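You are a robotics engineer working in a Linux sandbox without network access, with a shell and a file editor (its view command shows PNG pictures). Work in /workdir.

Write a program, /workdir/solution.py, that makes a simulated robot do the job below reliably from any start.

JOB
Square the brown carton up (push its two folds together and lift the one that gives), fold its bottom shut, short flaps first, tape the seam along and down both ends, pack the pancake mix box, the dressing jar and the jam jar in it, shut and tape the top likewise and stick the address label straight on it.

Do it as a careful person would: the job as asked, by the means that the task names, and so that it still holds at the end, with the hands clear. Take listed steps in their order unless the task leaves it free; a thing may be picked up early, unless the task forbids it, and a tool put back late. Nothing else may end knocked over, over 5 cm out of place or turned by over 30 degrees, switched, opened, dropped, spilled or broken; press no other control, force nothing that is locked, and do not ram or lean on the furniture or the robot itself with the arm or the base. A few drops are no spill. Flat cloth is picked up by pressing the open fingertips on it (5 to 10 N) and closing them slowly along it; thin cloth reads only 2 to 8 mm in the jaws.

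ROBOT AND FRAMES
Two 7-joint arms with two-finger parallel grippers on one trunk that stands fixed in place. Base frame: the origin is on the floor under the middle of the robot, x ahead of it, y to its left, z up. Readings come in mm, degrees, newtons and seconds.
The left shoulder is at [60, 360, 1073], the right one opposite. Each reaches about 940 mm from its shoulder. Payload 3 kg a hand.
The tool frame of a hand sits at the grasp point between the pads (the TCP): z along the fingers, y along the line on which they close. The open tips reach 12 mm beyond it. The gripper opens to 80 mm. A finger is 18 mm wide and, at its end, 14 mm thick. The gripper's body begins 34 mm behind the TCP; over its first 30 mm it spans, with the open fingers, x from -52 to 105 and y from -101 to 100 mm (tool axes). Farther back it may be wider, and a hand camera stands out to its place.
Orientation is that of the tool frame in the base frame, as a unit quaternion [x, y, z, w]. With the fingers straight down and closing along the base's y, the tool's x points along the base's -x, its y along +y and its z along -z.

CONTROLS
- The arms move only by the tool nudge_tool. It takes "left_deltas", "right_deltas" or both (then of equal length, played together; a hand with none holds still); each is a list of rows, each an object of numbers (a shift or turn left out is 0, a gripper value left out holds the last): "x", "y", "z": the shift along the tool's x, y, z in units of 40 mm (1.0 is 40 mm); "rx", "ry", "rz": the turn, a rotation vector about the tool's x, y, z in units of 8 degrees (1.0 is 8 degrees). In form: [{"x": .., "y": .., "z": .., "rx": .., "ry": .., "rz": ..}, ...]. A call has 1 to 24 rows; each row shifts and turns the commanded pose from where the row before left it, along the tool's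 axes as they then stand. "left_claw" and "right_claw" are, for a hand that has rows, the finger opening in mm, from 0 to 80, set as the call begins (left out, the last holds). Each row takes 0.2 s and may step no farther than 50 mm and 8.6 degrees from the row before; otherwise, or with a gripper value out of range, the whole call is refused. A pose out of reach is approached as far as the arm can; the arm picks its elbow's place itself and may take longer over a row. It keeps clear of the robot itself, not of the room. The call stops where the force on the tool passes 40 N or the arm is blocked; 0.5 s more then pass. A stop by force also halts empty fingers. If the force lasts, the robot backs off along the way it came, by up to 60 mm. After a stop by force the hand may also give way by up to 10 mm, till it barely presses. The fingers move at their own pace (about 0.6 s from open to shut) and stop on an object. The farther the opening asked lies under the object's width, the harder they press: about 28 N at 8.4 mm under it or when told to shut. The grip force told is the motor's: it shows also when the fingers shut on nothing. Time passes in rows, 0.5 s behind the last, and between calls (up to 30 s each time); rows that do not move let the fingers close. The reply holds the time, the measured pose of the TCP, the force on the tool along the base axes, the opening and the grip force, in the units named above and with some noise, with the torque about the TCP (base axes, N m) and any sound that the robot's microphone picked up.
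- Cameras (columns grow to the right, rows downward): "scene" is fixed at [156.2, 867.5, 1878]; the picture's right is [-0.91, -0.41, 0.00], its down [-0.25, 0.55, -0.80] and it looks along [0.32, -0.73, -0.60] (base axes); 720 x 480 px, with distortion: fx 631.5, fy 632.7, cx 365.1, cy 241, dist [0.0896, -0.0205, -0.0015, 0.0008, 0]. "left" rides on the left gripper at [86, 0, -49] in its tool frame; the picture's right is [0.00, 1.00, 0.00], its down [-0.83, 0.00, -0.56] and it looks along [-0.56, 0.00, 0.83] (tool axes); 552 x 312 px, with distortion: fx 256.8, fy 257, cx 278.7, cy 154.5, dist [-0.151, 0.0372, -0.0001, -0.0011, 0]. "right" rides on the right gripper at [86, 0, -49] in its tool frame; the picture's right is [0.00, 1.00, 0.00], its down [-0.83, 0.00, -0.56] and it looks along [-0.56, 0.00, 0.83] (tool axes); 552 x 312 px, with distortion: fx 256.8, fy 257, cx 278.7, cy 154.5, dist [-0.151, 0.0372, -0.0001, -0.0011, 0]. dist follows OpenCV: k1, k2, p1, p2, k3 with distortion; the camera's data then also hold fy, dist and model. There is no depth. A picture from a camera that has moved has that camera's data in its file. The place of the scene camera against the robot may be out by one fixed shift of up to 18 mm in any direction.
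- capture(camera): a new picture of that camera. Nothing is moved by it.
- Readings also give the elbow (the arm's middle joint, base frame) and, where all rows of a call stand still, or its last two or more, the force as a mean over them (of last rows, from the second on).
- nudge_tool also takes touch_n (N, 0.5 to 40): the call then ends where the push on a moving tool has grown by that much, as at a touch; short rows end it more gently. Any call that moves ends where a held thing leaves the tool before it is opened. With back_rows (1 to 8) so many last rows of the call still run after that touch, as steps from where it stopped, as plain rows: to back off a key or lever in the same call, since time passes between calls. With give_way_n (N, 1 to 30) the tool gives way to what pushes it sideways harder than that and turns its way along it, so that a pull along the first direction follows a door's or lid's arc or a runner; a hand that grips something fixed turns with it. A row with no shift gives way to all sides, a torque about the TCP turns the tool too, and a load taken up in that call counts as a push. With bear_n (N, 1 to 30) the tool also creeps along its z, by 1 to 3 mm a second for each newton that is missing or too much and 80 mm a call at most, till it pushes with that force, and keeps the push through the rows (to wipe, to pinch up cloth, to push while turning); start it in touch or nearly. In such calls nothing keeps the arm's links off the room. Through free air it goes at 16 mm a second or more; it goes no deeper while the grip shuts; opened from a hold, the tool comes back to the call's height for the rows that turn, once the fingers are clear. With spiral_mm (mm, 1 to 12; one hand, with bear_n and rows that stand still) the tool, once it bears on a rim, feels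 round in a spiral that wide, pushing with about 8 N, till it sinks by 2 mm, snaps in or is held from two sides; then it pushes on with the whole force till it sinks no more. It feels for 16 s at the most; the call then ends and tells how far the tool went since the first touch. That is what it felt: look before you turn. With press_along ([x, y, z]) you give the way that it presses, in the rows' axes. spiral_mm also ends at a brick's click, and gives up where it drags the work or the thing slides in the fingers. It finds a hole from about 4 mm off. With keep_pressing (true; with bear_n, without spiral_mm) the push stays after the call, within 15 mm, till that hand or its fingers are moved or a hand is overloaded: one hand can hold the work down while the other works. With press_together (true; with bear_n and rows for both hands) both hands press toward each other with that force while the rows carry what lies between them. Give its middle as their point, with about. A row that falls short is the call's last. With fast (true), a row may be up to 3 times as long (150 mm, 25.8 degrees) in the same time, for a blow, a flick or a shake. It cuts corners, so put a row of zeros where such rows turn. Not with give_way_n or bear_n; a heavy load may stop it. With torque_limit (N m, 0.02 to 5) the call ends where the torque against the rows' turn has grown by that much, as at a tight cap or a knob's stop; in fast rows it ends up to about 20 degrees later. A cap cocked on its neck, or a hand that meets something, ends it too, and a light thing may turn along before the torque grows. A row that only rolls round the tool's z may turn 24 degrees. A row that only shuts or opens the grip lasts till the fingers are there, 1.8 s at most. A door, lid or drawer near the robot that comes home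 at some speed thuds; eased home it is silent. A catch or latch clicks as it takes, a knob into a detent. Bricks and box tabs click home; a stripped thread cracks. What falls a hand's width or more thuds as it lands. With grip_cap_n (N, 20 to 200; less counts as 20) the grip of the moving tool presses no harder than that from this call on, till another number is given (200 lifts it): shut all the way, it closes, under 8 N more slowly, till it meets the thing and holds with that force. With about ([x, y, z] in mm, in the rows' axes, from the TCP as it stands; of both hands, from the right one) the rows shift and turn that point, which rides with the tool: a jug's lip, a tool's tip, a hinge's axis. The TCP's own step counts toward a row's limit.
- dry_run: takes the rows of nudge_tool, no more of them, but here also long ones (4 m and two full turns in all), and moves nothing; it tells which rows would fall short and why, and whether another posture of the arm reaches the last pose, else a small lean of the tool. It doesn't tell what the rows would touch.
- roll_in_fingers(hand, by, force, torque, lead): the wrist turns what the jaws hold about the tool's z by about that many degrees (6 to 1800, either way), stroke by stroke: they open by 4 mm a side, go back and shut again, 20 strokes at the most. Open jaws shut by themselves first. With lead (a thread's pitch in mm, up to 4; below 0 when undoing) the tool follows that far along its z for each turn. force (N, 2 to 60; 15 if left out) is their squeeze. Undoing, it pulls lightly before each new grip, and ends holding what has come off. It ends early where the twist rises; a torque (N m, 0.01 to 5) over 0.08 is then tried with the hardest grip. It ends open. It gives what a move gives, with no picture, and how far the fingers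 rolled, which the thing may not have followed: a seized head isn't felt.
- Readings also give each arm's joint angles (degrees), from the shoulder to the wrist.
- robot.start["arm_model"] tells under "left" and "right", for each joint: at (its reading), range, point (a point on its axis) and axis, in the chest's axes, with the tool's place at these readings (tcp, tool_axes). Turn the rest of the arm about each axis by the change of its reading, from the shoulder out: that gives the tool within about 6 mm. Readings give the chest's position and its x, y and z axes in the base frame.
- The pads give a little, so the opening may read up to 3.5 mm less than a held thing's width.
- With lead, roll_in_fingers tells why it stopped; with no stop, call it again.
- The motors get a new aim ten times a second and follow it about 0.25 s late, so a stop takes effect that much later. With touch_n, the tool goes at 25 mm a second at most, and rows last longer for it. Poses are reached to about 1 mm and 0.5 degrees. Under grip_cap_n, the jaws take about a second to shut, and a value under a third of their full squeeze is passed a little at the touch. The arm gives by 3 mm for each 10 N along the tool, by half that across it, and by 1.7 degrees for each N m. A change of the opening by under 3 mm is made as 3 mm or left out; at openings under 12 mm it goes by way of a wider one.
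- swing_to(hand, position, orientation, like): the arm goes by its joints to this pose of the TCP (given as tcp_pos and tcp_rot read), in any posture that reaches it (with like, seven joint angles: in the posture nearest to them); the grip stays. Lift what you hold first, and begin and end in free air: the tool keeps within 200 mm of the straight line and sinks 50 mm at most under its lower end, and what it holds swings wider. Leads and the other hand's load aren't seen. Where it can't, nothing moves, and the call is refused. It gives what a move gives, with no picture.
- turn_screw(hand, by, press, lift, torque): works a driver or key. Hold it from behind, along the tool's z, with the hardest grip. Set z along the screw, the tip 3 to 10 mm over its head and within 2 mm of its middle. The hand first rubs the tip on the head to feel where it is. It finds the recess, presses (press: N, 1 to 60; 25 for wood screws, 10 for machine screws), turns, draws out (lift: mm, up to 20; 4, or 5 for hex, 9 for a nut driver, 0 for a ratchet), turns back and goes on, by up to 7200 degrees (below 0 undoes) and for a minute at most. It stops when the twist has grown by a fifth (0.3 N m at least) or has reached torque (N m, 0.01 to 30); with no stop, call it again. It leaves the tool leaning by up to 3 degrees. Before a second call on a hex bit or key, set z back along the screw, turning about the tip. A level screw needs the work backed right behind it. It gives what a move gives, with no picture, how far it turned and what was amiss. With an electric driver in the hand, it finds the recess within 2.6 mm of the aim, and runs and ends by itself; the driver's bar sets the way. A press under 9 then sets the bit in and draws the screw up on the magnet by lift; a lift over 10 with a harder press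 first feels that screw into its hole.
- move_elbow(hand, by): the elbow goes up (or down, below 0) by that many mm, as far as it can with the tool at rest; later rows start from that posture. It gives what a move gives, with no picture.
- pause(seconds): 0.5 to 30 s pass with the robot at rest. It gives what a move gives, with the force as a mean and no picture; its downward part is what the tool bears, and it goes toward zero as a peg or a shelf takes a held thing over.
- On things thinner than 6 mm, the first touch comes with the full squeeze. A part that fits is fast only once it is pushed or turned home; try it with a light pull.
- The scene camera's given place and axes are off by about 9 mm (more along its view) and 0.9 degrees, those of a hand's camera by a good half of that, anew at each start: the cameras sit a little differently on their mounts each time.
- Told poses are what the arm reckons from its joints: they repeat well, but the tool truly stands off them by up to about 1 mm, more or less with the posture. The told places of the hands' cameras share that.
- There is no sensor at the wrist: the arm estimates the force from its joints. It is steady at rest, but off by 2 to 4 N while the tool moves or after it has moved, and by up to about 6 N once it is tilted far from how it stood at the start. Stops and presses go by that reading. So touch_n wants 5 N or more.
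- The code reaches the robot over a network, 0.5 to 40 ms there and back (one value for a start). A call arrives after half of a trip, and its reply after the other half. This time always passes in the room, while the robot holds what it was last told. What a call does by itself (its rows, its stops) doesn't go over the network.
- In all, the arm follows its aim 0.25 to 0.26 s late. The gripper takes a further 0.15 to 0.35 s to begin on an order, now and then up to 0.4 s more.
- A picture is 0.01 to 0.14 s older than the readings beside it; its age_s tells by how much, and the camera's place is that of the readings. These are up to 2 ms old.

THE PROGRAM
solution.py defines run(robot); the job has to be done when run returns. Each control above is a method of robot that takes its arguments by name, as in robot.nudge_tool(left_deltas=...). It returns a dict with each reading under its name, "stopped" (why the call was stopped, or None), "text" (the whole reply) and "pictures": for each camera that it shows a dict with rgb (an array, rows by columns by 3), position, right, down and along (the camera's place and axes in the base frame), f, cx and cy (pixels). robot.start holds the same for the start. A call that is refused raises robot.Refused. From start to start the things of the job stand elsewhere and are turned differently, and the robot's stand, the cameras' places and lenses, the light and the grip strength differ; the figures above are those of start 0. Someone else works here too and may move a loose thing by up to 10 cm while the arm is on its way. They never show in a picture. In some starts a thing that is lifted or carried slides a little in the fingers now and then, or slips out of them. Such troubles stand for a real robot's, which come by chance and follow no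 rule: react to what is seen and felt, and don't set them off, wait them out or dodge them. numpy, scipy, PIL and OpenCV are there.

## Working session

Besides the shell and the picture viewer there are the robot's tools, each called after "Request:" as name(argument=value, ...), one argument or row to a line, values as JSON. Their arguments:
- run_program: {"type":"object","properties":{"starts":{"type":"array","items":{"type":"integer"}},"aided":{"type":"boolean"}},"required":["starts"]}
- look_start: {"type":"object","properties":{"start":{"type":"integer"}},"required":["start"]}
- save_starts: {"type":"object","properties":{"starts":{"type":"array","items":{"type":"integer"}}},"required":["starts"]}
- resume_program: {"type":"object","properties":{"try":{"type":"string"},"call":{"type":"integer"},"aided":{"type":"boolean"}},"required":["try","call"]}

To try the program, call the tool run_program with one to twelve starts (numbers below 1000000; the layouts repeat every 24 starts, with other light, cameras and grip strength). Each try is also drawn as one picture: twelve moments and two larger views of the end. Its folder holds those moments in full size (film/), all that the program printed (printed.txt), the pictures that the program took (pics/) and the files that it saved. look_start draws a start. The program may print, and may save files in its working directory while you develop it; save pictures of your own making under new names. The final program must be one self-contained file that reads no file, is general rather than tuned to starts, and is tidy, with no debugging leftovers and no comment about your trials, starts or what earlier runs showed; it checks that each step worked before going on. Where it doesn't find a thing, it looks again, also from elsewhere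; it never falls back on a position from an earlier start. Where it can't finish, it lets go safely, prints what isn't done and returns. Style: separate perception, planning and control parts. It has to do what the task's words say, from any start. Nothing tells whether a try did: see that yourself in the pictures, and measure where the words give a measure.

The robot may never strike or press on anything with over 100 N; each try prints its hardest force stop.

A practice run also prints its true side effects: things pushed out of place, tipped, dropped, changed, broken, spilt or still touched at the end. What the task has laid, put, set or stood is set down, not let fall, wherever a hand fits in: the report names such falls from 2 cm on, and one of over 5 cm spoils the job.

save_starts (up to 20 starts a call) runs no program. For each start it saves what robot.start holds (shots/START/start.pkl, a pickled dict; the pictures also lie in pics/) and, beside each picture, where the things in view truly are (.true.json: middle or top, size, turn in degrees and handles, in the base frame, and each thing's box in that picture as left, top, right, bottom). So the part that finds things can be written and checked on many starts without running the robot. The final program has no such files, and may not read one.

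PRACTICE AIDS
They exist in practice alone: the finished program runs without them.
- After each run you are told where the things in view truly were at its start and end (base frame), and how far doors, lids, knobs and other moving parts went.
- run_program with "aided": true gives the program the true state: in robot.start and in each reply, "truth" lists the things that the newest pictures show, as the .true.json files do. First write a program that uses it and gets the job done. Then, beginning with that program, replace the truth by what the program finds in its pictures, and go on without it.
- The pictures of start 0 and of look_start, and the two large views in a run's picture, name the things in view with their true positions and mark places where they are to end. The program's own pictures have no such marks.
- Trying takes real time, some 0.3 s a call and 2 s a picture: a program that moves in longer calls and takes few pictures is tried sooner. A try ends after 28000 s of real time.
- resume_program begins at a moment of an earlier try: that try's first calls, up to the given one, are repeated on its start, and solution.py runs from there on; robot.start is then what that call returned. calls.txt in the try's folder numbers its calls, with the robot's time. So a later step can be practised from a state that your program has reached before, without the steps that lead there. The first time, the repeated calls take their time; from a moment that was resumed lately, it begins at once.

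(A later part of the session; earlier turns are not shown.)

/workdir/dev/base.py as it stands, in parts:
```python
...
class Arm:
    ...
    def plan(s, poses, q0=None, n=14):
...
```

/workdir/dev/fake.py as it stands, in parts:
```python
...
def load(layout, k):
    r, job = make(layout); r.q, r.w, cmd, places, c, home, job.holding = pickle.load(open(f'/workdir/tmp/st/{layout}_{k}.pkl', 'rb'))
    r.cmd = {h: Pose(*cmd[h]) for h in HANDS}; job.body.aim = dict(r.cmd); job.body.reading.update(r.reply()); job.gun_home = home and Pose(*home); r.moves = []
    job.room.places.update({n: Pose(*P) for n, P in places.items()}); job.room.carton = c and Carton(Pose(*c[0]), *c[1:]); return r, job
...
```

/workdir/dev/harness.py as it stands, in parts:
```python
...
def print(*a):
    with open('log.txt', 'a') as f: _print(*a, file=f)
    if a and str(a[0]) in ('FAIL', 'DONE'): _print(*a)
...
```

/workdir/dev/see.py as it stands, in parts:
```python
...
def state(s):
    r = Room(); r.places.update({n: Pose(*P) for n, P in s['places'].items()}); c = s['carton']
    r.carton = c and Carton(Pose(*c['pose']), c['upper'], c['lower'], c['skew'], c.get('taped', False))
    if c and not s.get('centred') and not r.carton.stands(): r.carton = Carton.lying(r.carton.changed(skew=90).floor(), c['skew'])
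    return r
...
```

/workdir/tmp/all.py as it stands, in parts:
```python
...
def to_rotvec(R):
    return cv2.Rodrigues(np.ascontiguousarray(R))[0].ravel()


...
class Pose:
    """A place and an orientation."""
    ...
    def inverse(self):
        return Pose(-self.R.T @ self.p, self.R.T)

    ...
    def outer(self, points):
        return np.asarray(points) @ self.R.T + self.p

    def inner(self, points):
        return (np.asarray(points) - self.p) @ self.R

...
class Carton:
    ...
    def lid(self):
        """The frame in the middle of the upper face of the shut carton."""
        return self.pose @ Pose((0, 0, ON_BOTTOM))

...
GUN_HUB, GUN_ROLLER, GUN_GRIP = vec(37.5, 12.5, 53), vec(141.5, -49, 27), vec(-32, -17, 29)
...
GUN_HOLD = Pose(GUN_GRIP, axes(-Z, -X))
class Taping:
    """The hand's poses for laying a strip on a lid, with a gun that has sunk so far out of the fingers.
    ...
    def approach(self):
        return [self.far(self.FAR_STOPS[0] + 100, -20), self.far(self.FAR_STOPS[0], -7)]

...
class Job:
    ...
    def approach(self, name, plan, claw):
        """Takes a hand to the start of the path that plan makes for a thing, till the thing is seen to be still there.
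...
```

View /workdir/tmp/m.png

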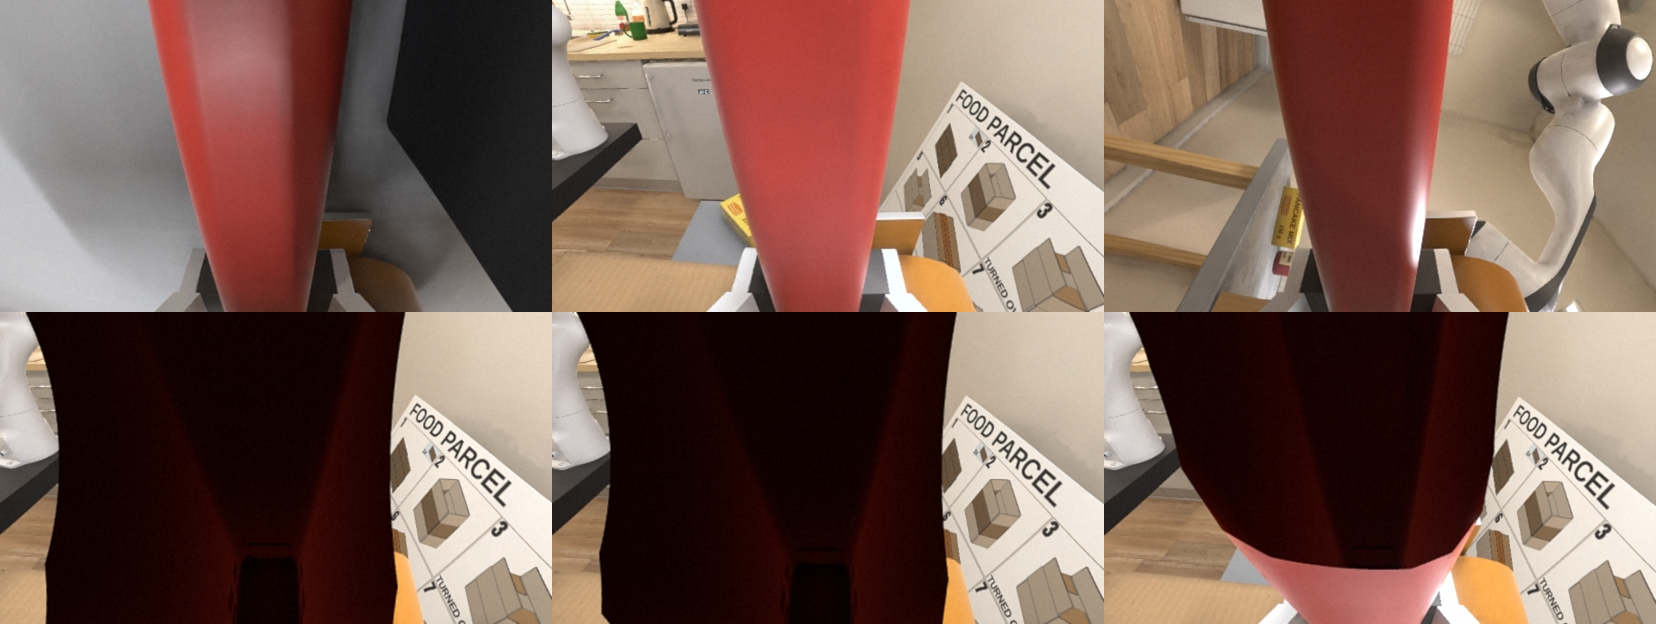

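```bash
cd /workdir; cat > tmp/t4.py <<'E'
exec(open('/workdir/dev/see.py').read())
for run in sorted(glob.glob('runs/089_start*')):
    last=None
    for f in sorted(glob.glob(run+'/look*.pkl')):
        d=pickle.load(open(f,'rb'))
        if d['kind']=='snap' and d['name']=='start':
            r=state(d['after']); T=Taping(r.carton.lid()); plan=T.approach()[1]; tool=Pose(*d['tool']); lid=T.lid
            ro=lambda P: lid.inner((P@GUN_HOLD.inverse()).outer(GUN_ROLLER))
            print(run[-2:], f[-7:-4], 'tcp', lid.inner(tool.p)-lid.inner(plan.p), 'roller', ro(tool)-ro(plan), 'rot', np.degrees(to_rotvec(tool.R@plan.R.T)), 'lid', lid.p, d['q']['right'][0].round())
E
python3 tmp/t4.py; sed -n 165,300p runs/089_start62/calls.txt | awk '{printf "%s:%s:%s ", $1,$2,substr($4,1,3)}'; echo; grep -E "cart" runs/089_start62/log.txt | tail -4 | cut -c1-120; grep -E "cart" runs/089_start66/log.txt | tail -4 | cut -c1-120;  grep -E "cart" runs/089_start60/log.txt | tail -2 | cut -c1-120; ls runs/089_start62/pics | head -5; cat runs/089_start62/pics/$(ls runs/089_start62/pics | grep json | head -1) | head -c 600
```

```text
48 020 tcp [0.1 1.2 0. ] roller [0.3 1.6 0. ] rot [ 0.1 -0.1 -0.1] lid [ 642.3 -201.2  918.2] [-37.  61.  54.  76.  49.  70.  64.]
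48 056 tcp [ 0.4 -0.2 -0.6] roller [ 0.6 -0.4 -0.6] rot [-0.1 -0.1 -0.2] lid [ 645.4 -212.   844.5] [-19.  58.  21.  71.  72.  84.  53.]
49 020 tcp [ 0.4 -0.4  0.5] roller [ 0.6 -0.7  0.5] rot [-0.1 -0.1  0. ] lid [ 643.1 -204.7  918.2] [-41.  67.  62.  76.  39.  67.  68.]
49 055 tcp [-0.6  0.5 -0. ] roller [-0.4  0.6 -0. ] rot [ 0.  -0.1 -0.1] lid [ 647.  -213.6  844.5] [-6. 56.  1. 70. 87. 93. 52.]
50 020 tcp [-0.3 -0.  -0.1] roller [ 0.2  0.8 -0.1] rot [ 0.2 -0.2 -0.2] lid [ 639.3 -205.2  918.2] [-10.  48.   8.  75.  83.  90.  56.]
50 058 tcp [-0.6 -0.   0.3] roller [-1.1  0.4  0.4] rot [0.1 0.2 0. ] lid [ 646.9 -215.4  844.5] [-22.  58.  26.  71.  69.  82.  54.]
51 021 tcp [-0.7 -0.4 -0.1] roller [-1. -0. -0.] rot [ 0.1  0.1 -0.2] lid [ 647.  -203.6  918.2] [-23.  51.  29.  75.  70.  80.  58.]
51 063 tcp [0.6 0.1 0.2] roller [ 1.3 -0.2  0.1] rot [-0.1 -0.2  0.3] lid [ 647.7 -209.   844.5] [-36.  71.  54.  71.  42.  70.  62.]
55 020 tcp [0.4 0.2 0.4] roller [1.2 0.5 0.3] rot [ 0.1 -0.2  0. ] lid [ 636.6 -208.5  918.2] [-43.  66.  62.  79.  40.  66.  66.]
55 057 tcp [ 0.1  0.6 -0.1] roller [-0.2  0.2 -0.1] rot [-0.1  0.1  0. ] lid [ 647.9 -213.4  844.5] [-16.  56.  16.  72.  77.  85.  52.]
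57 020 tcp [-0.4  0.5  0.3] roller [-0.6  0.3  0.4] rot [-0.1  0.1 -0. ] lid [ 641.8 -205.1  918.2] [-8. 47.  4. 75. 86. 91. 56.]
57 059 tcp [-0.4  0.3  0.5] roller [0.3 0.  0.4] rot [-0.  -0.2  0.4] lid [ 647.3 -211.5  844.5] [-16.  57.  16.  70.  76.  86.  53.]
60 023 tcp [ 0.6 -0.5  0.6] roller [ 1.4 -0.1  0.5] rot [ 0.1 -0.3  0.1] lid [ 640.5 -205.3  918.2] [-20.  50.  24.  74.  73.  84.  58.]
60 058 tcp [-0.3  0.1 -0.8] roller [-0.8 -0.1 -0.7] rot [-0.1  0.2 -0.1] lid [ 645.7 -211.6  844.5] [-23.  59.  29.  71.  66.  80.  54.]
62 017 tcp [-0.6 -0.5  0.5] roller [-0.6 -0.3  0.5] rot [ 0.1 -0.  -0. ] lid [ 644.8 -206.5  918.2] [-7. 48.  3. 73. 86. 92. 57.]
62 025 tcp [ 0.4 -0.6 -0.6] roller [ 0.6 -1.  -0.6] rot [-0.1 -0.1  0.2] lid [ 645.2 -205.5  918.2] [-14.  50.  14.  71.  78.  88.  58.]
62 029 tcp [ 0.  -0.5  0.6] roller [ 0.4 -0.3  0.6] rot [ 0.1 -0.1 -0. ] lid [ 645.2 -205.5  918.2] [-12.  50.  12.  72.  80.  89.  58.]
62 033 tcp [0.5 0.8 0.6] roller [1.2 1.3 0.5] rot [ 0.2 -0.2  0.2] lid [ 645.2 -205.5  918.2] [-7. 49.  4. 71. 85. 93. 57.]
62 037 tcp [-0.5  0.9 -0.2] roller [-0.1  0.7 -0.2] rot [-0.1 -0.1  0.1] lid [ 645.2 -205.5  918.2] [-4. 49. -1. 72. 88. 94. 57.]
62 045 tcp [-0.9 -0.9 -0.4] roller [-0.4 -1.  -0.4] rot [-0.  -0.2  0.1] lid [ 647.4 -200.1  918.2] [-6. 50.  2. 70. 86. 94. 58.]
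64 023 tcp [-0.5 -0.3  0.8] roller [-0.8 -0.   0.9] rot [ 0.1  0.1 -0. ] lid [ 643.1 -203.2  918.2] [-18.  49.  21.  74.  75.  84.  58.]
64 062 tcp [ 0.8 -0.   0.3] roller [1.3 0.  0.2] rot [ 0.  -0.2  0.2] lid [ 644.7 -210.4  844.5] [-19.  57.  22.  72.  72.  83.  53.]
66 026 tcp [ 0.  -0.6 -0.6] roller [ 0.4 -1.7 -0.6] rot [-0.4 -0.1 -0. ] lid [ 643.8 -208.5  918.2] [-17.  49.  19.  75.  76.  85.  57.]
66 034 tcp [-0.9  0.  -1.2] roller [-1.2 -0.1 -1.1] rot [-0.   0.1  0.1] lid [ 642.4 -206.7  918.2] [-16.  49.  18.  74.  77.  86.  57.]
66 078 tcp [-0.3  1.2 -0.1] roller [-0.6  0.7 -0.1] rot [-0.1  0.1  0.1] lid [ 645.6 -213.9  844.5] [-21.  58.  25.  71.  70.  82.  54.]
68 018 tcp [0.6 0.2 0.2] roller [1.3 0.5 0.1] rot [ 0.1 -0.2 -0.2] lid [ 640.4 -208.2  918.2] [-32.  55.  42.  76.  60.  75.  60.]
165:424.4:dry 166:427.2:nud 167:427.2:cap 168:432.2:nud 169:432.3:dry 170:436.4:nud 171:436.4:cap 172:441.0:nud 173:442.9:nud 174:444.5:nud 175:444.5:cap 176:445.4:cap 177:446.5:nud 178:448.8:nud 179:450.4:nud 180:453.6:dry 181:458.9:nud 182:462.2:nud 183:465.0:nud 184:465.0:cap 185:465.7:cap 186:466.4:nud 187:467.5:nud 188:468.2:nud 189:469.0:nud 190:469.7:nud 191:470.4:nud 192:472.1:nud 193:472.8:nud 194:473.5:nud 195:474.2:nud 196:476.2:nud 197:476.9:nud 198:477.6:nud 199:482.5:nud 200:487.2:nud 201:488.5:nud 202:492.0:nud 203:493.1:nud 204:495.4:nud 205:496.1:nud 206:501.5:nud 207:506.8:nud 208:509.7:nud 209:515.0:nud 210:520.4:nud 211:525.7:nud 212:526.5:nud 213:528.2:nud 214:529.1:nud 215:529.1:cap 216:534.5:nud 217:539.0:nud 218:540.3:nud 219:541.0:nud 220:541.8:nud 221:542.5:nud 222:543.2:nud 223:545.5:nud 224:548.0:nud 225:548.9:nud 226:548.9:dry 227:553.0:nud 228:553.1:dry 229:558.4:nud 230:559.8:nud 231:561.1:nud 232:565.4:nud 233:566.5:nud 234:568.0:nud 235:569.0:pau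 236:572.1:nud 237:572.2:dry 238:575.5:nud 239:576.6:nud 240:576.6:dry 241:579.4:nud 242:579.4:cap 243:583.5:dry 244:586.2:nud 245:586.2:cap 246:595.2:dry 247:598.0:nud 248:599.1:nud 249:599.1:dry 250:602.6:nud 251:605.1:nud 252:608.0:nud 253:608.1:dry 254:610.8:nud 255:610.8:cap 256:615.7:nud 257:615.8:dry 258:619.9:nud 259:619.9:cap 260:624.4:nud 261:626.3:nud 262:627.9:nud 263:627.9:cap 264:628.8:cap 265:630.0:nud 266:632.3:nud 267:633.0:nud 268:635.8:dry 269:641.1:nud 270:644.5:nud 271:647.4:nud 272:647.4:cap 273:648.3:cap 274:650.0:nud 275:650.2:dry 276:655.5:nud 277:657.6:nud 278:659.0:nud 279:663.0:nud 280:664.1:nud 281:665.6:nud 282:666.7:nud 283:666.8:dry 284:670.9:nud 285:670.9:cap 286:675.9:nud 287:675.9:dry 288:680.0:nud 289:680.1:cap 290:684.5:nud 291:686.4:nud 292:688.0:nud 293:688.0:cap 294:688.9:cap 295:690.3:nud 296:692.6:nud 297:694.3:nud 298:697.6:dry 299:702.9:nud 300:706.2:nud 
   12 t349   cart 249/311 [ 646.  -214.2] -0.9 [-2 56 -1 56] 87.3   
   13 t422   cart 98/101 [ 644.8 -206.5] -1.2 [90 90 90 90] 87.8   
   21 t586   cart 117/142 cart 131/205 [ 645.2 -205.5] -0.1 [90 90 90 90] 87.8   
   41 t963   cart 116/141 cart 116/202 [ 647.4 -200.1] 0.7 [90 90 90 90] 87.8   
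   74 t1716   cart 103/103 [ 645.6 -213.9] -1.6 [90 90 90 90] 92.2   
   80 t1859   cart 137/142 cart 136/205 [ 646.1 -209. ] -2.5 [90 90 90 90] 92.2   
   84 t1925   cart 134/142 [ 646.2 -209. ] -2.5 [90 90 90 90] 92.2   
   90 t2047   cart 115/142 [ 644.3 -208.4] -2.3 [90 90 90 90] 92.2   
   64 t1440   cart 116/122 [ 646.4 -205.8] -2.0 [90 90 90 90] 92.2   
   70 t1557   cart 88/118 [ 643.9 -205.3] -1.8 [90 90 90 90] 92.2   
000_left.json
000_left.png
000_right.json
000_right.png
000_scene.json
{"position": [347.2, 551.0, 1103.7], "right": [-0.0005, 1.0, -0.0009], "down": [0.8271, 0.0009, 0.562], "along": [0.562, -0.0004, -0.8271], "f": 256.8, "cx": 278.7, "cy": 154.5, "fy": 257.0, "dist": [-0.151, 0.0372, -0.0001, -0.0011, 0], "model": "radial", "age_s": 0.045}
```

```bash
cd /workdir && wc -l src/*.py && cat src/60_job.py
```

```text
   210 src/10_geometry.py
   126 src/15_things.py
   219 src/20_pictures.py
   273 src/25_eyes.py
   235 src/30_arms.py
   333 src/40_plans.py
   374 src/45_choices.py
   212 src/50_body.py
   683 src/60_job.py
  2665 total
# =============================================================================================
# Control: the job
# =============================================================================================

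TRIES = 3


def expect(condition, complaint):
    if not condition:
        raise Trouble(complaint)


def possible(action):
    try:
        action()
    except Trouble:
        return False
    return True


class Job:
    """The steps of the job.  Each looks first, does what is left to do, and checks what came of it."""

    def __init__(self, robot):
        self.body = Body(robot)
        self.room = Room()
        self.mover = Mover(self.body, self.room)
        self.planner = Planner(self.mover.arms, self.room)
        self.eyes = Eyes(self.room)
        self.taken = {}                 # for a hand: what it holds, and where that was taken from with which grasp
        self.holding = False            # whether the left hand holds the flaps shut
        self.gun_home = None
        self.poor_strips = 0            # strips of tape on the seam at hand that have not stuck everywhere
        self.labelled = False
        self.surveys = itertools.count()

    def steps(self):
        return [('find the things', self.survey), ('square the carton up', self.square_up), ('stand it on its top', self.stand_up),
                ('shut and tape its bottom', self.close), ('put the tape gun aside', self.return_gun), ('turn the carton over', self.turn_over),
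                ('open its top out', self.open_out), ('pack the goods', self.pack), ('raise the top flaps', self.gather),
                ('shut and tape its top', self.close), ('put the tape gun back', self.return_gun), ('stick the label on', self.label)]

    def attempt(self, step):
        """Tries a step till it works.  Returns None, or what stood against it."""
        for _ in range(TRIES):
            try:
                return step()
            except Exception as trouble:
                complaint = str(trouble)
                note('trouble', trouble)
                self.let_go()
                if self.taken:
                    break
        return complaint

    # ---- looking

    def picture(self, hand='right'):
        """A picture, with the balls of the robot that may hide things in it."""
        picture, (middles, radii) = self.body.picture(hand), self.mover.other_arm(hand)
        fingers = finger_balls(self.body.opening(hand))
        fingers[:, :3] = self.body.pose(hand).outer(fingers[:, :3])
        return dict(picture, hand=hand, hiding=np.vstack([np.column_stack([middles[0], radii]), fingers]))

    def views(self, target, distance, slant, azimuth=None):
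        """Pictures of a target from one place after another."""
        self.park('left')
        azimuth = bearing(self.planner.out_from('right', target)) if azimuth is None else azimuth
        for aside, slanting, farther in OTHER_VIEWS:
            pose = viewpoint(target, azimuth + aside, slant + slanting, distance + farther)
            if possible(lambda: self.mover.reach('right', [pose], claw=80)):
                yield self.picture()

    def find(self, name):
        place = self.room.places[name]
        for picture in self.views(place.p + 50 * Z, 290, 8 if self.room.carton.holds(place) else 28):
            if self.eyes.locate(name, picture):
                return self.room.places[name]
        raise Trouble('the %s is not to be seen' % name)

    def inspect(self, expected=None, *others):
        """Looks at the carton, which should be as expected, or else like one of the others.  A lying tube is looked into."""
        carton = self.room.carton = expected or self.room.carton
        top = max(solid.corners()[:, 2].max() for solid in carton.solids())
        pictures = []
        for picture in (self.views(carton.pose.at(0, 0, 70), 350, 48, carton.floor().yaw) if carton.lies() and carton.skew > 10
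                        else self.views(carton.pose.at_height(top - 30).p, 330, 20)):
            pictures = pictures[-1:] + [picture]
            if self.eyes.inspect(pictures, others):
                return self.room.carton
        raise Trouble('the carton is not to be seen')

    def approach(self, name, plan, claw):
        """Takes a hand to the start of the path that plan makes for a thing, till the thing is seen to be still there.

        Returns the hand, its path, and how the thing lies off from where the path was made for."""
        places, hidden = self.room.places, False
        for _ in range(5):
            (hand, path), before = plan(), places[name]
            self.park(OTHER[hand])
            try:
                self.mover.reach(hand, path, (name, CARTON) if self.room.carton.holds(path[-1]) else (name,), claw)
            except NoWay:
                continue
            seen = self.eyes.locate(name, self.picture(hand))
            if (seen or hidden) and places[name].distance_to(before) < 16 and places[name].angle_to(before) < 10:
                places[name] = places[name] if hand == 'right' else before
                return hand, path, places[name] @ before.inverse()
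            hidden = self.find(name).distance_to(before) < 5 and not seen
        raise Trouble('no hand gets to the %s' % name)

    def survey(self):
        """Looks round till all things are found, then from all sides to learn how the camera sits."""
        pictures, again = [], next(self.surveys)
        self.room.places.clear()
        self.park('left')

        def look(target, azimuth, slant, distance):
            if possible(lambda: self.mover.reach('right', [viewpoint(target, azimuth + 14 * again, slant - 8 * again, distance)])):
                pictures.append(self.picture())
        for count, (ahead, aside, azimuth) in enumerate(SURVEY_VIEWS, 1):
            look((self.room.places.get(TABLE) or BEFORE_ROBOT).at(ahead, aside, 0), azimuth, 35, 480)
            if count >= 3 and self.eyes.survey(pictures):
                break
        else:
            raise Trouble('not all things are to be seen')
        for azimuth, slant, distance in CALIBRATING_VIEWS:
            look(self.room.carton.pose.p, azimuth, slant, distance)
        self.eyes.calibrate(pictures)

    # ---- getting clear

    def park(self, hand):
        if self.body.aim[hand].distance_to(PARKS[hand]) > 60 and not (hand == 'left' and self.holding):
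            expect(self.mover.park(hand), 'the %s hand finds no way back' % hand)

    def take(self, hand, name, grasp, width, claw):
        """Comes down on a thing and grips it."""
        body = self.body
        body.go(hand, grasp.raised(35), step=20)
        expect(not body.go(hand, grasp, step=5, touch_n=10), 'the fingers met something beside the %s' % name)
        expect(abs(body.grip(hand, claw) - width) < 5, 'the %s is not in the fingers' % name)
        self.taken[hand] = name, self.room.places.pop(name), grasp, width
        self.mover.loads[hand] = load_balls(name, self.taken[hand][1].inverse() @ grasp)

    def release(self, hand, height):
        """Opens a hand; what it held is taken to be under it, at this height."""
        name, place, grasp, width = self.taken.pop(hand)
        place = self.body.pose(hand) @ grasp.inverse() @ place
        self.room.places[name] = Pose.upright(place.p, place.yaw).at_height(height)
        self.mover.loads[hand] = NO_LOAD
        self.body.grip(hand, max(width + 14, 50))

    def set_down(self, hand, pose):
        name, place, grasp, _ = self.taken[hand]
        self.body.go(hand, pose.at_height(min(self.body.aim[hand].p[2], pose.p[2] + 30)), step=20)
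        expect(self.body.go(hand, pose.raised(-9), step=2, touch_n=8), 'there is nothing under the %s' % name)
        self.release(hand, (pose @ grasp.inverse() @ place).p[2])

    def put_back(self, hand):
        _, place, grasp, width = self.taken[hand]
        if abs(self.body.opening(hand) - width) < 8:
            if self.body.aim[hand].distance_to(grasp) > 20:
                self.mover.reach(hand, [grasp.raised(100), grasp], (*self.room.places, CARTON), step=25)
            self.set_down(hand, grasp)
        else:
            self.release(hand, place.p[2])
        self.body.go(hand, self.body.aim[hand].raised(90), step=20)

    def let_go(self):
        """Puts back what the hands hold and takes them clear."""
        body = self.body
        self.holding = False
        body.rest()
        for hand in ('right', 'left'):
            pose = body.aim[hand]
            if hand not in self.taken and pose.p[2] < PARKS[hand].p[2] - 30:
                possible(lambda: body.go(hand, pose.backed(30).raised(15), pose.backed(30).raised(90), claw=max(30, body.opening(hand)), step=10))
            elif hand in self.taken and pose.distance_to(self.taken[hand][2]) > 20:
                possible(lambda: body.go(hand, pose.at_height(min(pose.p[2] + 130, max(pose.p[2], PARKS[hand].p[2]))), step=10))
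        for hand in sorted(HANDS, key=lambda hand: hand in self.taken):
            if hand not in self.taken or possible(lambda: self.put_back(hand)):
                possible(lambda: self.park(hand))

    # ---- the goods

    def loose_goods(self):
        return [name for name in GOODS if name in self.room.places and not self.room.carton.holds(self.room.places[name])]

    def carry(self, name, plan):
        """Takes a good and sets it down at the end of the path that plan makes.  If it slips, it is taken again."""
        body, width = self.body, PANCAKE_SIZE[1] if name == PANCAKE else 2 * JAR_RADIUS
        self.find(name)
        for _ in range(TRIES):
            hand, path, change = self.approach(name, plan, 76)
            try:
                self.take(hand, name, change @ path[1], width, width - 12)
                body.go(hand, body.aim[hand].raised(14), step=5)
                body.go(hand, *path[2:-1], step=25, swivel=6)
                expect(abs(body.opening(hand) - width) < 5, 'the %s has slipped out of the fingers' % name)
                self.set_down(hand, path[-1])
            except Trouble as trouble:
                note('trouble', trouble)
                self.let_go()
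                if name in self.room.places and not self.room.carton.holds(self.find(name)):
                    continue
                return
            body.go(hand, body.aim[hand].at_height(max(pose.p[2] for pose in path)), step=25)
            return
        raise Trouble('the %s cannot be carried' % name)

    def shift(self, wanted, plan, space):
        """Shifts one of the wanted goods as plan says, or else another that keeps the hands from it."""
        planner, places = self.planner, self.room.places

        def choices():
            yield from ((name, functools.partial(plan, name)) for name in wanted)
            for blocked in wanted:
                others = sorted(set(self.loose_goods()) - {blocked}, key=lambda name: places[name].distance_to(places[blocked]))
                for group in [[name] for name in others] + [others]:
                    with self.room.without(group):
                        helps = possible(lambda: plan(blocked))
                    yield from ((name, functools.partial(planner.freeing, name, blocked, space)) for name in group if helps)
        for name, choice in choices():
            if possible(choice):
                return self.carry(name, choice)
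        raise Trouble('the %s cannot be shifted' % wanted[0])

    def clear(self, space):
        """Sets aside the goods that stand in the working space."""
        planner, places = self.planner, self.room.places
        for _ in range(8):
            wanted = [name for name in self.loose_goods() if planner.in_way(name, places[name], space)]
            if not wanted:
                return
            self.shift(sorted(wanted, key=lambda name: -places[name].p[1]), lambda name: planner.clearing(name, space), space)
        raise Trouble('the goods do not get out of the way')

    def pack(self):
        """The pancake box goes in first, since the hand needs the empty carton for it."""
        planner = self.planner
        for _ in range(10):
            waiting = [PANCAKE] if PANCAKE in self.loose_goods() else self.loose_goods()
            if waiting:
                self.inspect()
                ready = next((name for name in waiting if possible(lambda: planner.packing(name))), None)
                if ready:
                    self.carry(ready, lambda: planner.packing(ready))
                    self.find(ready)
                else:
                    self.shift(waiting, lambda name: planner.fetching(name, NO_LOAD), NO_LOAD)
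        expect(not self.loose_goods(), 'not all goods are in the carton')
        for name in GOODS:
            del self.room.places[name]

    # ---- the carton

    def make_room(self):
        """Slides the flat carton to where both hands get at its folds, and clears the table round it."""
        body, planner = self.body, self.planner
        for _ in range(4):
            floor = self.room.carton.floor()
            goal = floor if planner.foldable(floor, 4) else planner.fold_start()
            self.clear(planner.working_space(goal))
            if goal is not floor:
                path = riding(flat_press(floor, 3), [floor, floor.toward(goal, 1.05)])
                self.mover.reach('right', [path[0].raised(60)] + path, (CARTON,), 80)
                body.go('right', path[0].raised(8), step=15)
                body.go('right', path[0], step=2)
                body.go('right', path[1], step=5, swivel=1)
                body.go('right', path[1].raised(60))
            if self.inspect(Carton.lying(goal, 2)).floor().distance_to(floor) < 5 and goal is floor:
                return
        raise Trouble('the flat carton does not slide')

    def lift_fold(self):
        """Both hands push the folds together and raise the right one, till the walls stand square."""
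        body, carton, goal = self.body, self.room.carton, self.planner.fold_goal()
        approach, lift = fold_approach(carton.floor(), carton.skew), fold_lift(carton.floor(), goal, carton.skew)
        after = {'left': fold_release(goal), 'right': fold_arc(goal, 90, 133)}
        for hand in ('right', 'left'):
            self.mover.reach(hand, approach[hand] + lift[hand] + after[hand], (CARTON,), 30)
        self.room.carton = carton.sheared(45)
        body.move({hand: path[1:2] for hand, path in approach.items()}, step=20)
        body.move({hand: path[2:] for hand, path in approach.items()}, step=4)
        for part, step, least in ((slice(1), 2, 10), (slice(7), 5, 5)):
            body.move({hand: path[part] for hand, path in lift.items()}, step=step, swivel=2)
            note('lift', (body.force('left'), body.force('right')))
            expect(carton.skew > 10 or (body.force('left') - body.force('right')) @ goal.y > least, 'the fingers have missed the folds')
< truncated lines 301-400 >
...       body.go('right', hold.backed(25), step=5)
            body.go('right', hold.backed(150))
        body.go('left', *rest, step=5)
        self.room.carton = self.room.carton.with_flap(LEFT, 85)

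    def fold_long_flaps(self):
        """The flaps shut together, so that neither comes down on the other's fingertips.  The left hand ends astride the seam."""
        self.fold_left_flap()
        body, carton = self.body, self.room.carton
        fold, together = long_folding(carton, 'right', carton.upper[RIGHT], 55), {hand: long_folding(carton, hand, 55, 90) for hand in HANDS}
        above = [fold[0].raised(40), fold[0].raised(9)]
        self.mover.reach('right', above + fold + together['right'], (CARTON,), 0)
        self.press_along('right', above, fold)
        body.go('left', *long_folding(carton, 'left', 85, 55), step=5)
        body.move(together, step=5)
        body.go('left', seam_press(carton), claw=30, step=3, swivel=4)
        body.go('right', together['right'][-1].raised(12), step=4)
        body.go('right', together['right'][-1].backed(110))
        self.holding = True
        expect(self.inspect(carton.changed(upper=SHUT, skew=np.clip(carton.skew, 87.8, 92.2))).upper == SHUT, 'the flaps are not shut')

    def hold_seam(self):
        press = seam_press(self.room.carton)
        self.park('right')
        self.mover.reach('left', [press.raised(70), press], (CARTON,), 30, later=[side_press(self.room.carton)])
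        expect(not self.body.go('left', press.raised(24), step=5, touch_n=12), 'the flaps are not shut')
        self.body.go('left', press, step=2)
        self.holding = True

    def close(self):
        self.stage_gun()
        carton = self.room.carton
        if self.inspect(carton, carton.changed(upper=SPRUNG, taped=False)).upper == SHUT:
            self.hold_seam()
        else:
            self.centre()
            self.fold_short_flaps()
            self.centre()
            self.fold_long_flaps()
        self.tape()

    def tip(self):
        """Both hands squeeze the carton between its long walls and give it a quarter turn."""
        body, carton, site = self.body, self.room.carton, self.planner.site()
        down, inward, turning, outward, up = parts = quarter_turn(carton, site)
        self.mover.reach_both({hand: [pose for paths in parts for pose in paths[hand]] for hand in HANDS}, (CARTON,), {'left': 0, 'right': 80})
        body.move(down, step=20)
        body.move(inward, step=2)
        expect((body.force('left') - body.force('right')) @ carton.pose.y > 14, 'the fingers have missed the walls')
        body.move(turning, step=7, swivel=3)
        body.move(outward, step=3)
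        body.move(up)
        self.inspect(tipped(carton, site), carton)

    def turn_over(self):
        carton = self.room.carton
        self.inspect(carton, *([] if carton.lower == SHUT else [tipped(carton, self.planner.site())]))
        for _ in range(4):
            if self.room.carton.lower != SHUT:
                self.clear(self.planner.working_space())
                self.tip()
        expect(self.room.carton.lower == SHUT, 'the carton does not turn over')

    def push_flaps(self, above, pairs):
        """Both hands come down beside two opposite flaps and push them at once, so that the carton stays put."""
        paths = by_hand(pairs)
        self.mover.reach_both({hand: [path[0].raised(above)] + path for hand, path in paths.items()}, (CARTON,),
                              dict.fromkeys(HANDS, 50))
        self.body.move(paths, step=8)
        self.body.move({hand: [path[-1].raised(above)] for hand, path in paths.items()})

    def open_out(self):
        """Sets the goods ready, then bends the long flaps far out to let the hand in."""
        planner = self.planner
        self.centre()
        space = planner.working_space()
        for name in GOODS * 2:
            place, fetch = self.room.places[name], functools.partial(planner.fetching, space=space)
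            if not planner.takeable(name, place, 6) or not planner.packable(name, place, 4) and possible(lambda: fetch(name)):
                self.shift([name], fetch, space)
        self.clear(space)
        self.inspect()
        self.centre()
        carton = self.room.carton
        self.push_flaps(50, [long_spread(carton, angle) for angle in np.r_[span(14, -135, 10), -135, -135, span(-120, -30, 15)]])
        carton = self.inspect(carton.with_flap(LEFT, -68).with_flap(RIGHT, -68))
        expect(max(carton.upper[LEFT], carton.upper[RIGHT]) < -55, 'the long flaps are not open wide')

    def gather(self):
        carton = self.inspect()
        first = min(carton.upper[LEFT], carton.upper[RIGHT]) - 12
        pairs = [long_gather(carton, angle) for angle in np.r_[span(first, 18, 10), span(8, -22, 10)]]
        beside = {hand: pose.moved(carton.pose.y * SIDES[hand] * 22) for hand, pose in pairs[0].items()}
        self.push_flaps(70, [beside] + pairs)
        carton = self.inspect(carton.with_flap(LEFT, -6).with_flap(RIGHT, -6))
        expect(min(carton.upper[LEFT], carton.upper[RIGHT]) > -18, 'the long flaps have not come up')

    # ---- taping

    def slide_gun(self, way):
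        """Slides the gun by its knob along the way, or a part of it.  Where the knob is out of reach, the fingertips press on the roll."""
        body, start = self.body, self.room.places[GUN]
        path, pinched = self.planner.gun_dragging(way)
        self.park('left')
        self.mover.reach('right', path, (GUN,), 50 if pinched else 18)
        if self.eyes.locate(GUN, self.picture()) and self.room.places[GUN].distance_to(start) > 12:
            return
        self.gun_home = self.gun_home or start
        self.press_along('right', path[1:2], [path[2]] * 2)
        if not pinched or abs(body.grip('right', KNOB_WIDTH - 9) - KNOB_WIDTH) < 4:
            body.go('right', *path[3:-1], step=6 if pinched else 3, swivel=3)
            self.room.places[GUN] = path[-2] @ path[2].inverse() @ start
        else:
            note('knob', body.opening('right'))
        if pinched:
            body.grip('right', 50)
        body.go('right', body.aim['right'].raised(50), step=15)

    def stage_gun(self):
        """Slides the gun to where its handle can be taken."""
        for _ in range(7):
            self.find(GUN)
            if self.planner.gun_ready():
                return
            self.slide_gun(self.planner.gun_fetching())
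        raise Trouble('the tape gun does not come within reach')

    def take_gun(self):
        """Returns how the gun lies in the fingers when they have just shut on it."""
        places = self.room.places
        self.stage_gun()
        self.approach(GUN, lambda: ('right', [(places[GUN] @ GUN_HOLD).raised(by) for by in (90, 0, 110)]), 50)
        self.gun_home, grip = self.gun_home or places[GUN], places[GUN] @ GUN_HOLD
        self.take('right', GUN, grip, HANDLE_WIDTH, 0)
        seat = self.eyes.gun_seat(self.picture())
        snap(self, 'seat')
        self.body.go('right', grip.raised(14), step=5)
        self.body.go('right', grip.raised(100), step=10)
        return seat

    def bring_gun(self):
        """Brings the gun to the far end of the carton, anew if it slips.  Returns how far it has sunk out of the fingers."""
        first, second = Taping(self.room.carton.lid()).halves()
        above, start = first[:2]
        for tolerance in (9, 12, 20, 60):
            seat = self.take_gun()
            self.body.go('left', seam_press(self.room.carton), step=2)
            if abs(self.body.opening('right') - HANDLE_WIDTH) < 5:
                self.mover.reach('right', first, (CARTON,), step=25, later=second)
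                self.body.go('right', start, step=10)
                self.body.settle('right')
                at_grip, at_roller = self.eyes.gun_seat(self.picture()) - seat
                note('sunk', (round(at_grip, 1), round(at_roller, 1), seat))
                snap(self, 'start')
                if abs(self.body.opening('right') - HANDLE_WIDTH) < 5 and abs(at_grip) < 8 and abs(at_roller - at_grip) < tolerance:
                    return at_grip if abs(at_grip) > 2.5 else 0
                self.body.go('right', above, step=20)
            self.put_back('right')
        raise Trouble('the tape gun does not stay in the fingers')

    def return_gun(self):
        places = self.room.places
        for count in range(7):
            if self.find(GUN).distance_to(self.gun_home) < 20 + 3 * count and places[GUN].angle_to(self.gun_home) < 12 + 1.5 * count:
                return
            self.slide_gun(self.planner.gun_returning(self.gun_home))
        raise Trouble('the tape gun does not go back to its place')

    def stick_tape(self, wall, height, bite):
        """Rolls to a height on an end wall and presses harder till tape rips off the roll.  Returns whether it did, and the bite."""
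        for deeper in span(bite, max(bite + 3, 9), 1.5):
            self.body.go('right', wall(height, deeper), step=3)
            if 'rip' in self.body.hear():
                return True, deeper
        return False, min(bite + 1.5, 7)

    def roll_tape(self, taping):
        """Runs the roller over the carton.  Returns whether tape was heard to rip off the roll all the way, unbroken."""
        body, carton, seam = self.body, self.room.carton, taping.seam()
        aside, bite, stuck = side_press(carton), 3, []
        body.go('right', taping.far(taping.FAR_STOPS[0], -4), step=3)
        body.hear()
        for height in taping.FAR_STOPS:
            ripped, bite = self.stick_tape(taping.far, height, bite)
            stuck.append((ripped, bite))
        body.go('right', *taping.far_corner(bite), step=3)
        body.go('right', *seam[:5], step=4)
        body.go('left', body.aim['left'].raised(19), step=5)
        body.go('left', body.aim['left'].moved(carton.pose.y * 40 + Z * 30), aside.raised(39), claw=40)
        self.press_along('left', [aside.raised(18)], [aside] * 2)
        body.go('right', *seam[5:], step=5, swivel=2)
        bite, (high, low, last) = 4.5 + 1.5 * self.poor_strips, taping.NEAR_STOPS
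        body.go('right', *taping.near_corner(bite), taping.near(high, bite), step=3, swivel=3)
        middle = body.hear()
        ripped, bite = self.stick_tape(taping.near, low, bite)
        body.go('right', taping.near(last, bite), step=3)
        note('rips', (stuck, ''.join(w[0] for w in middle), ripped, bite, body.sounds))
        return all(ripped for ripped, _ in stuck[:2]) and middle.count('rip') >= 11 and 'snap' not in middle and (ripped or 'rip' in body.sounds)

    def cut_tape(self, cut):
        """Turns the blade to the near end and creeps on till the tape snaps.  Returns whether it did."""
        body, box = self.body, self.room.carton.pose
        body.go('right', *cut, step=6, swivel=3)
        for ahead in range(8, 30, 2):
            if 'snap' in body.sounds:
                break
            body.go('right', cut[-1].moved(box.x * ahead), step=2)
        note('cut', (ahead, body.sounds))
        body.go('right', cut[-1].moved(-box.x * 25), step=5)
        body.go('right', cut[-1].moved(-box.x * 25 - box.y * 170).at_height(1080), step=20)
        return 'snap' in body.hear()

    def tape(self):
        """Lays one strip.  After a strip that has not stuck everywhere, the next is pressed on harder."""
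        body, lid = self.body, self.room.carton.lid()
        taping = Taping(lid, self.bring_gun(), 5 + 1.5 * self.poor_strips)
        stuck = self.roll_tape(taping)
        carton = self.room.carton = self.room.carton.changed(taped=True)
        snap(self, 'near')
        severed = self.cut_tape(taping.cut())
        body.go('left', body.aim['left'].moved(lid.y * 30 + Z * 60))
        self.holding = False
        self.park('left')
        self.put_back('right')
        self.poor_strips = 0 if stuck else self.poor_strips + 1
        expect(stuck and severed, 'the tape has not stuck all along the seam and down both ends')
        expect(self.inspect(carton, carton.changed(upper=SPRUNG, taped=False)).taped, 'the tape does not hold')

    # ---- labelling

    def find_label(self):
        """Where the label lies on the lid, in the lid's frame; or None."""
        lid = self.inspect().lid()
        for picture in itertools.islice(self.views(lid.p, 260, 15), 3):
            place = self.eyes.seek_label(picture)
            if place:
                return lid.inverse() @ place
        return None

    def lay_label(self):
        body, lid = self.body, self.room.carton.lid()
        self.find(FEEDER)
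        _, peel, change = self.approach(FEEDER, self.planner.peeling, 50)
        path = label_laying(lid, np.sign(peel[0].x @ self.room.places[FEEDER].y))
        body.go('right', change @ peel[1], step=5)
        body.grip('right', 0)
        body.go('right', *(change @ pose for pose in peel[2:PEELING_POSES]), step=5)
        self.mover.loads['right'] = LABEL_BALLS
        try:
            self.mover.reach('right', path, (CARTON,), step=15)
        finally:
            self.mover.loads['right'] = NO_LOAD
        snap(self, 'over')
        body.go('right', *path[1:], step=4)
        self.labelled = True
        pin, away = label_pin(lid, 8), label_pin(lid, -50).moved(lid.y * 50)
        self.mover.reach('left', [away, pin], (CARTON,), 0)
        self.press_along('left', [label_pin(lid, -25), label_pin(lid, -12)], [pin] * 2)
        snap(self, 'pinned')
        body.go('right', path[-1].raised(4), claw=12)
        body.rest(1)
        body.go('right', path[-1].raised(4).backed(40), step=3)
        snap(self, 'left')
        body.go('left', label_pin(lid, -25), away, step=10)
        self.park('left')
        body.go('right', path[-1].raised(70).backed(60), step=10)

    def press_label(self):
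        lid, stops = self.room.carton.lid(), span(48, -48, 16)
        self.mover.reach('right', [label_dab(lid, stops[0], -50), label_dab(lid, stops[-1], 0)], (CARTON,), 24)
        for along in stops:
            self.press_along('right', [label_dab(lid, along, -8)], [label_dab(lid, along, depth) for depth in (5, 5, -8)])
        self.body.go('right', label_dab(lid, stops[-1], -80))

    def label(self):
        self.inspect()
        if not self.labelled:
            self.lay_label()
        self.press_label()
        place = self.find_label()
        note('label', place and (place.p, place.yaw))
        self.labelled = place is not None
        expect(self.labelled, 'the label is not on the carton')
        expect(abs(wrap(place.yaw, 180)) < 10, 'the label is askew')


def run(robot):
    job = Job(robot)
    steps = job.steps()
    for done, (_, step) in enumerate(steps):
        complaint = job.attempt(step)
        if complaint:
            print('Stopped because %s.  Not done: %s.' % (complaint, '; '.join(task for task, _ in steps[done:])))
            return
    job.let_go()
```

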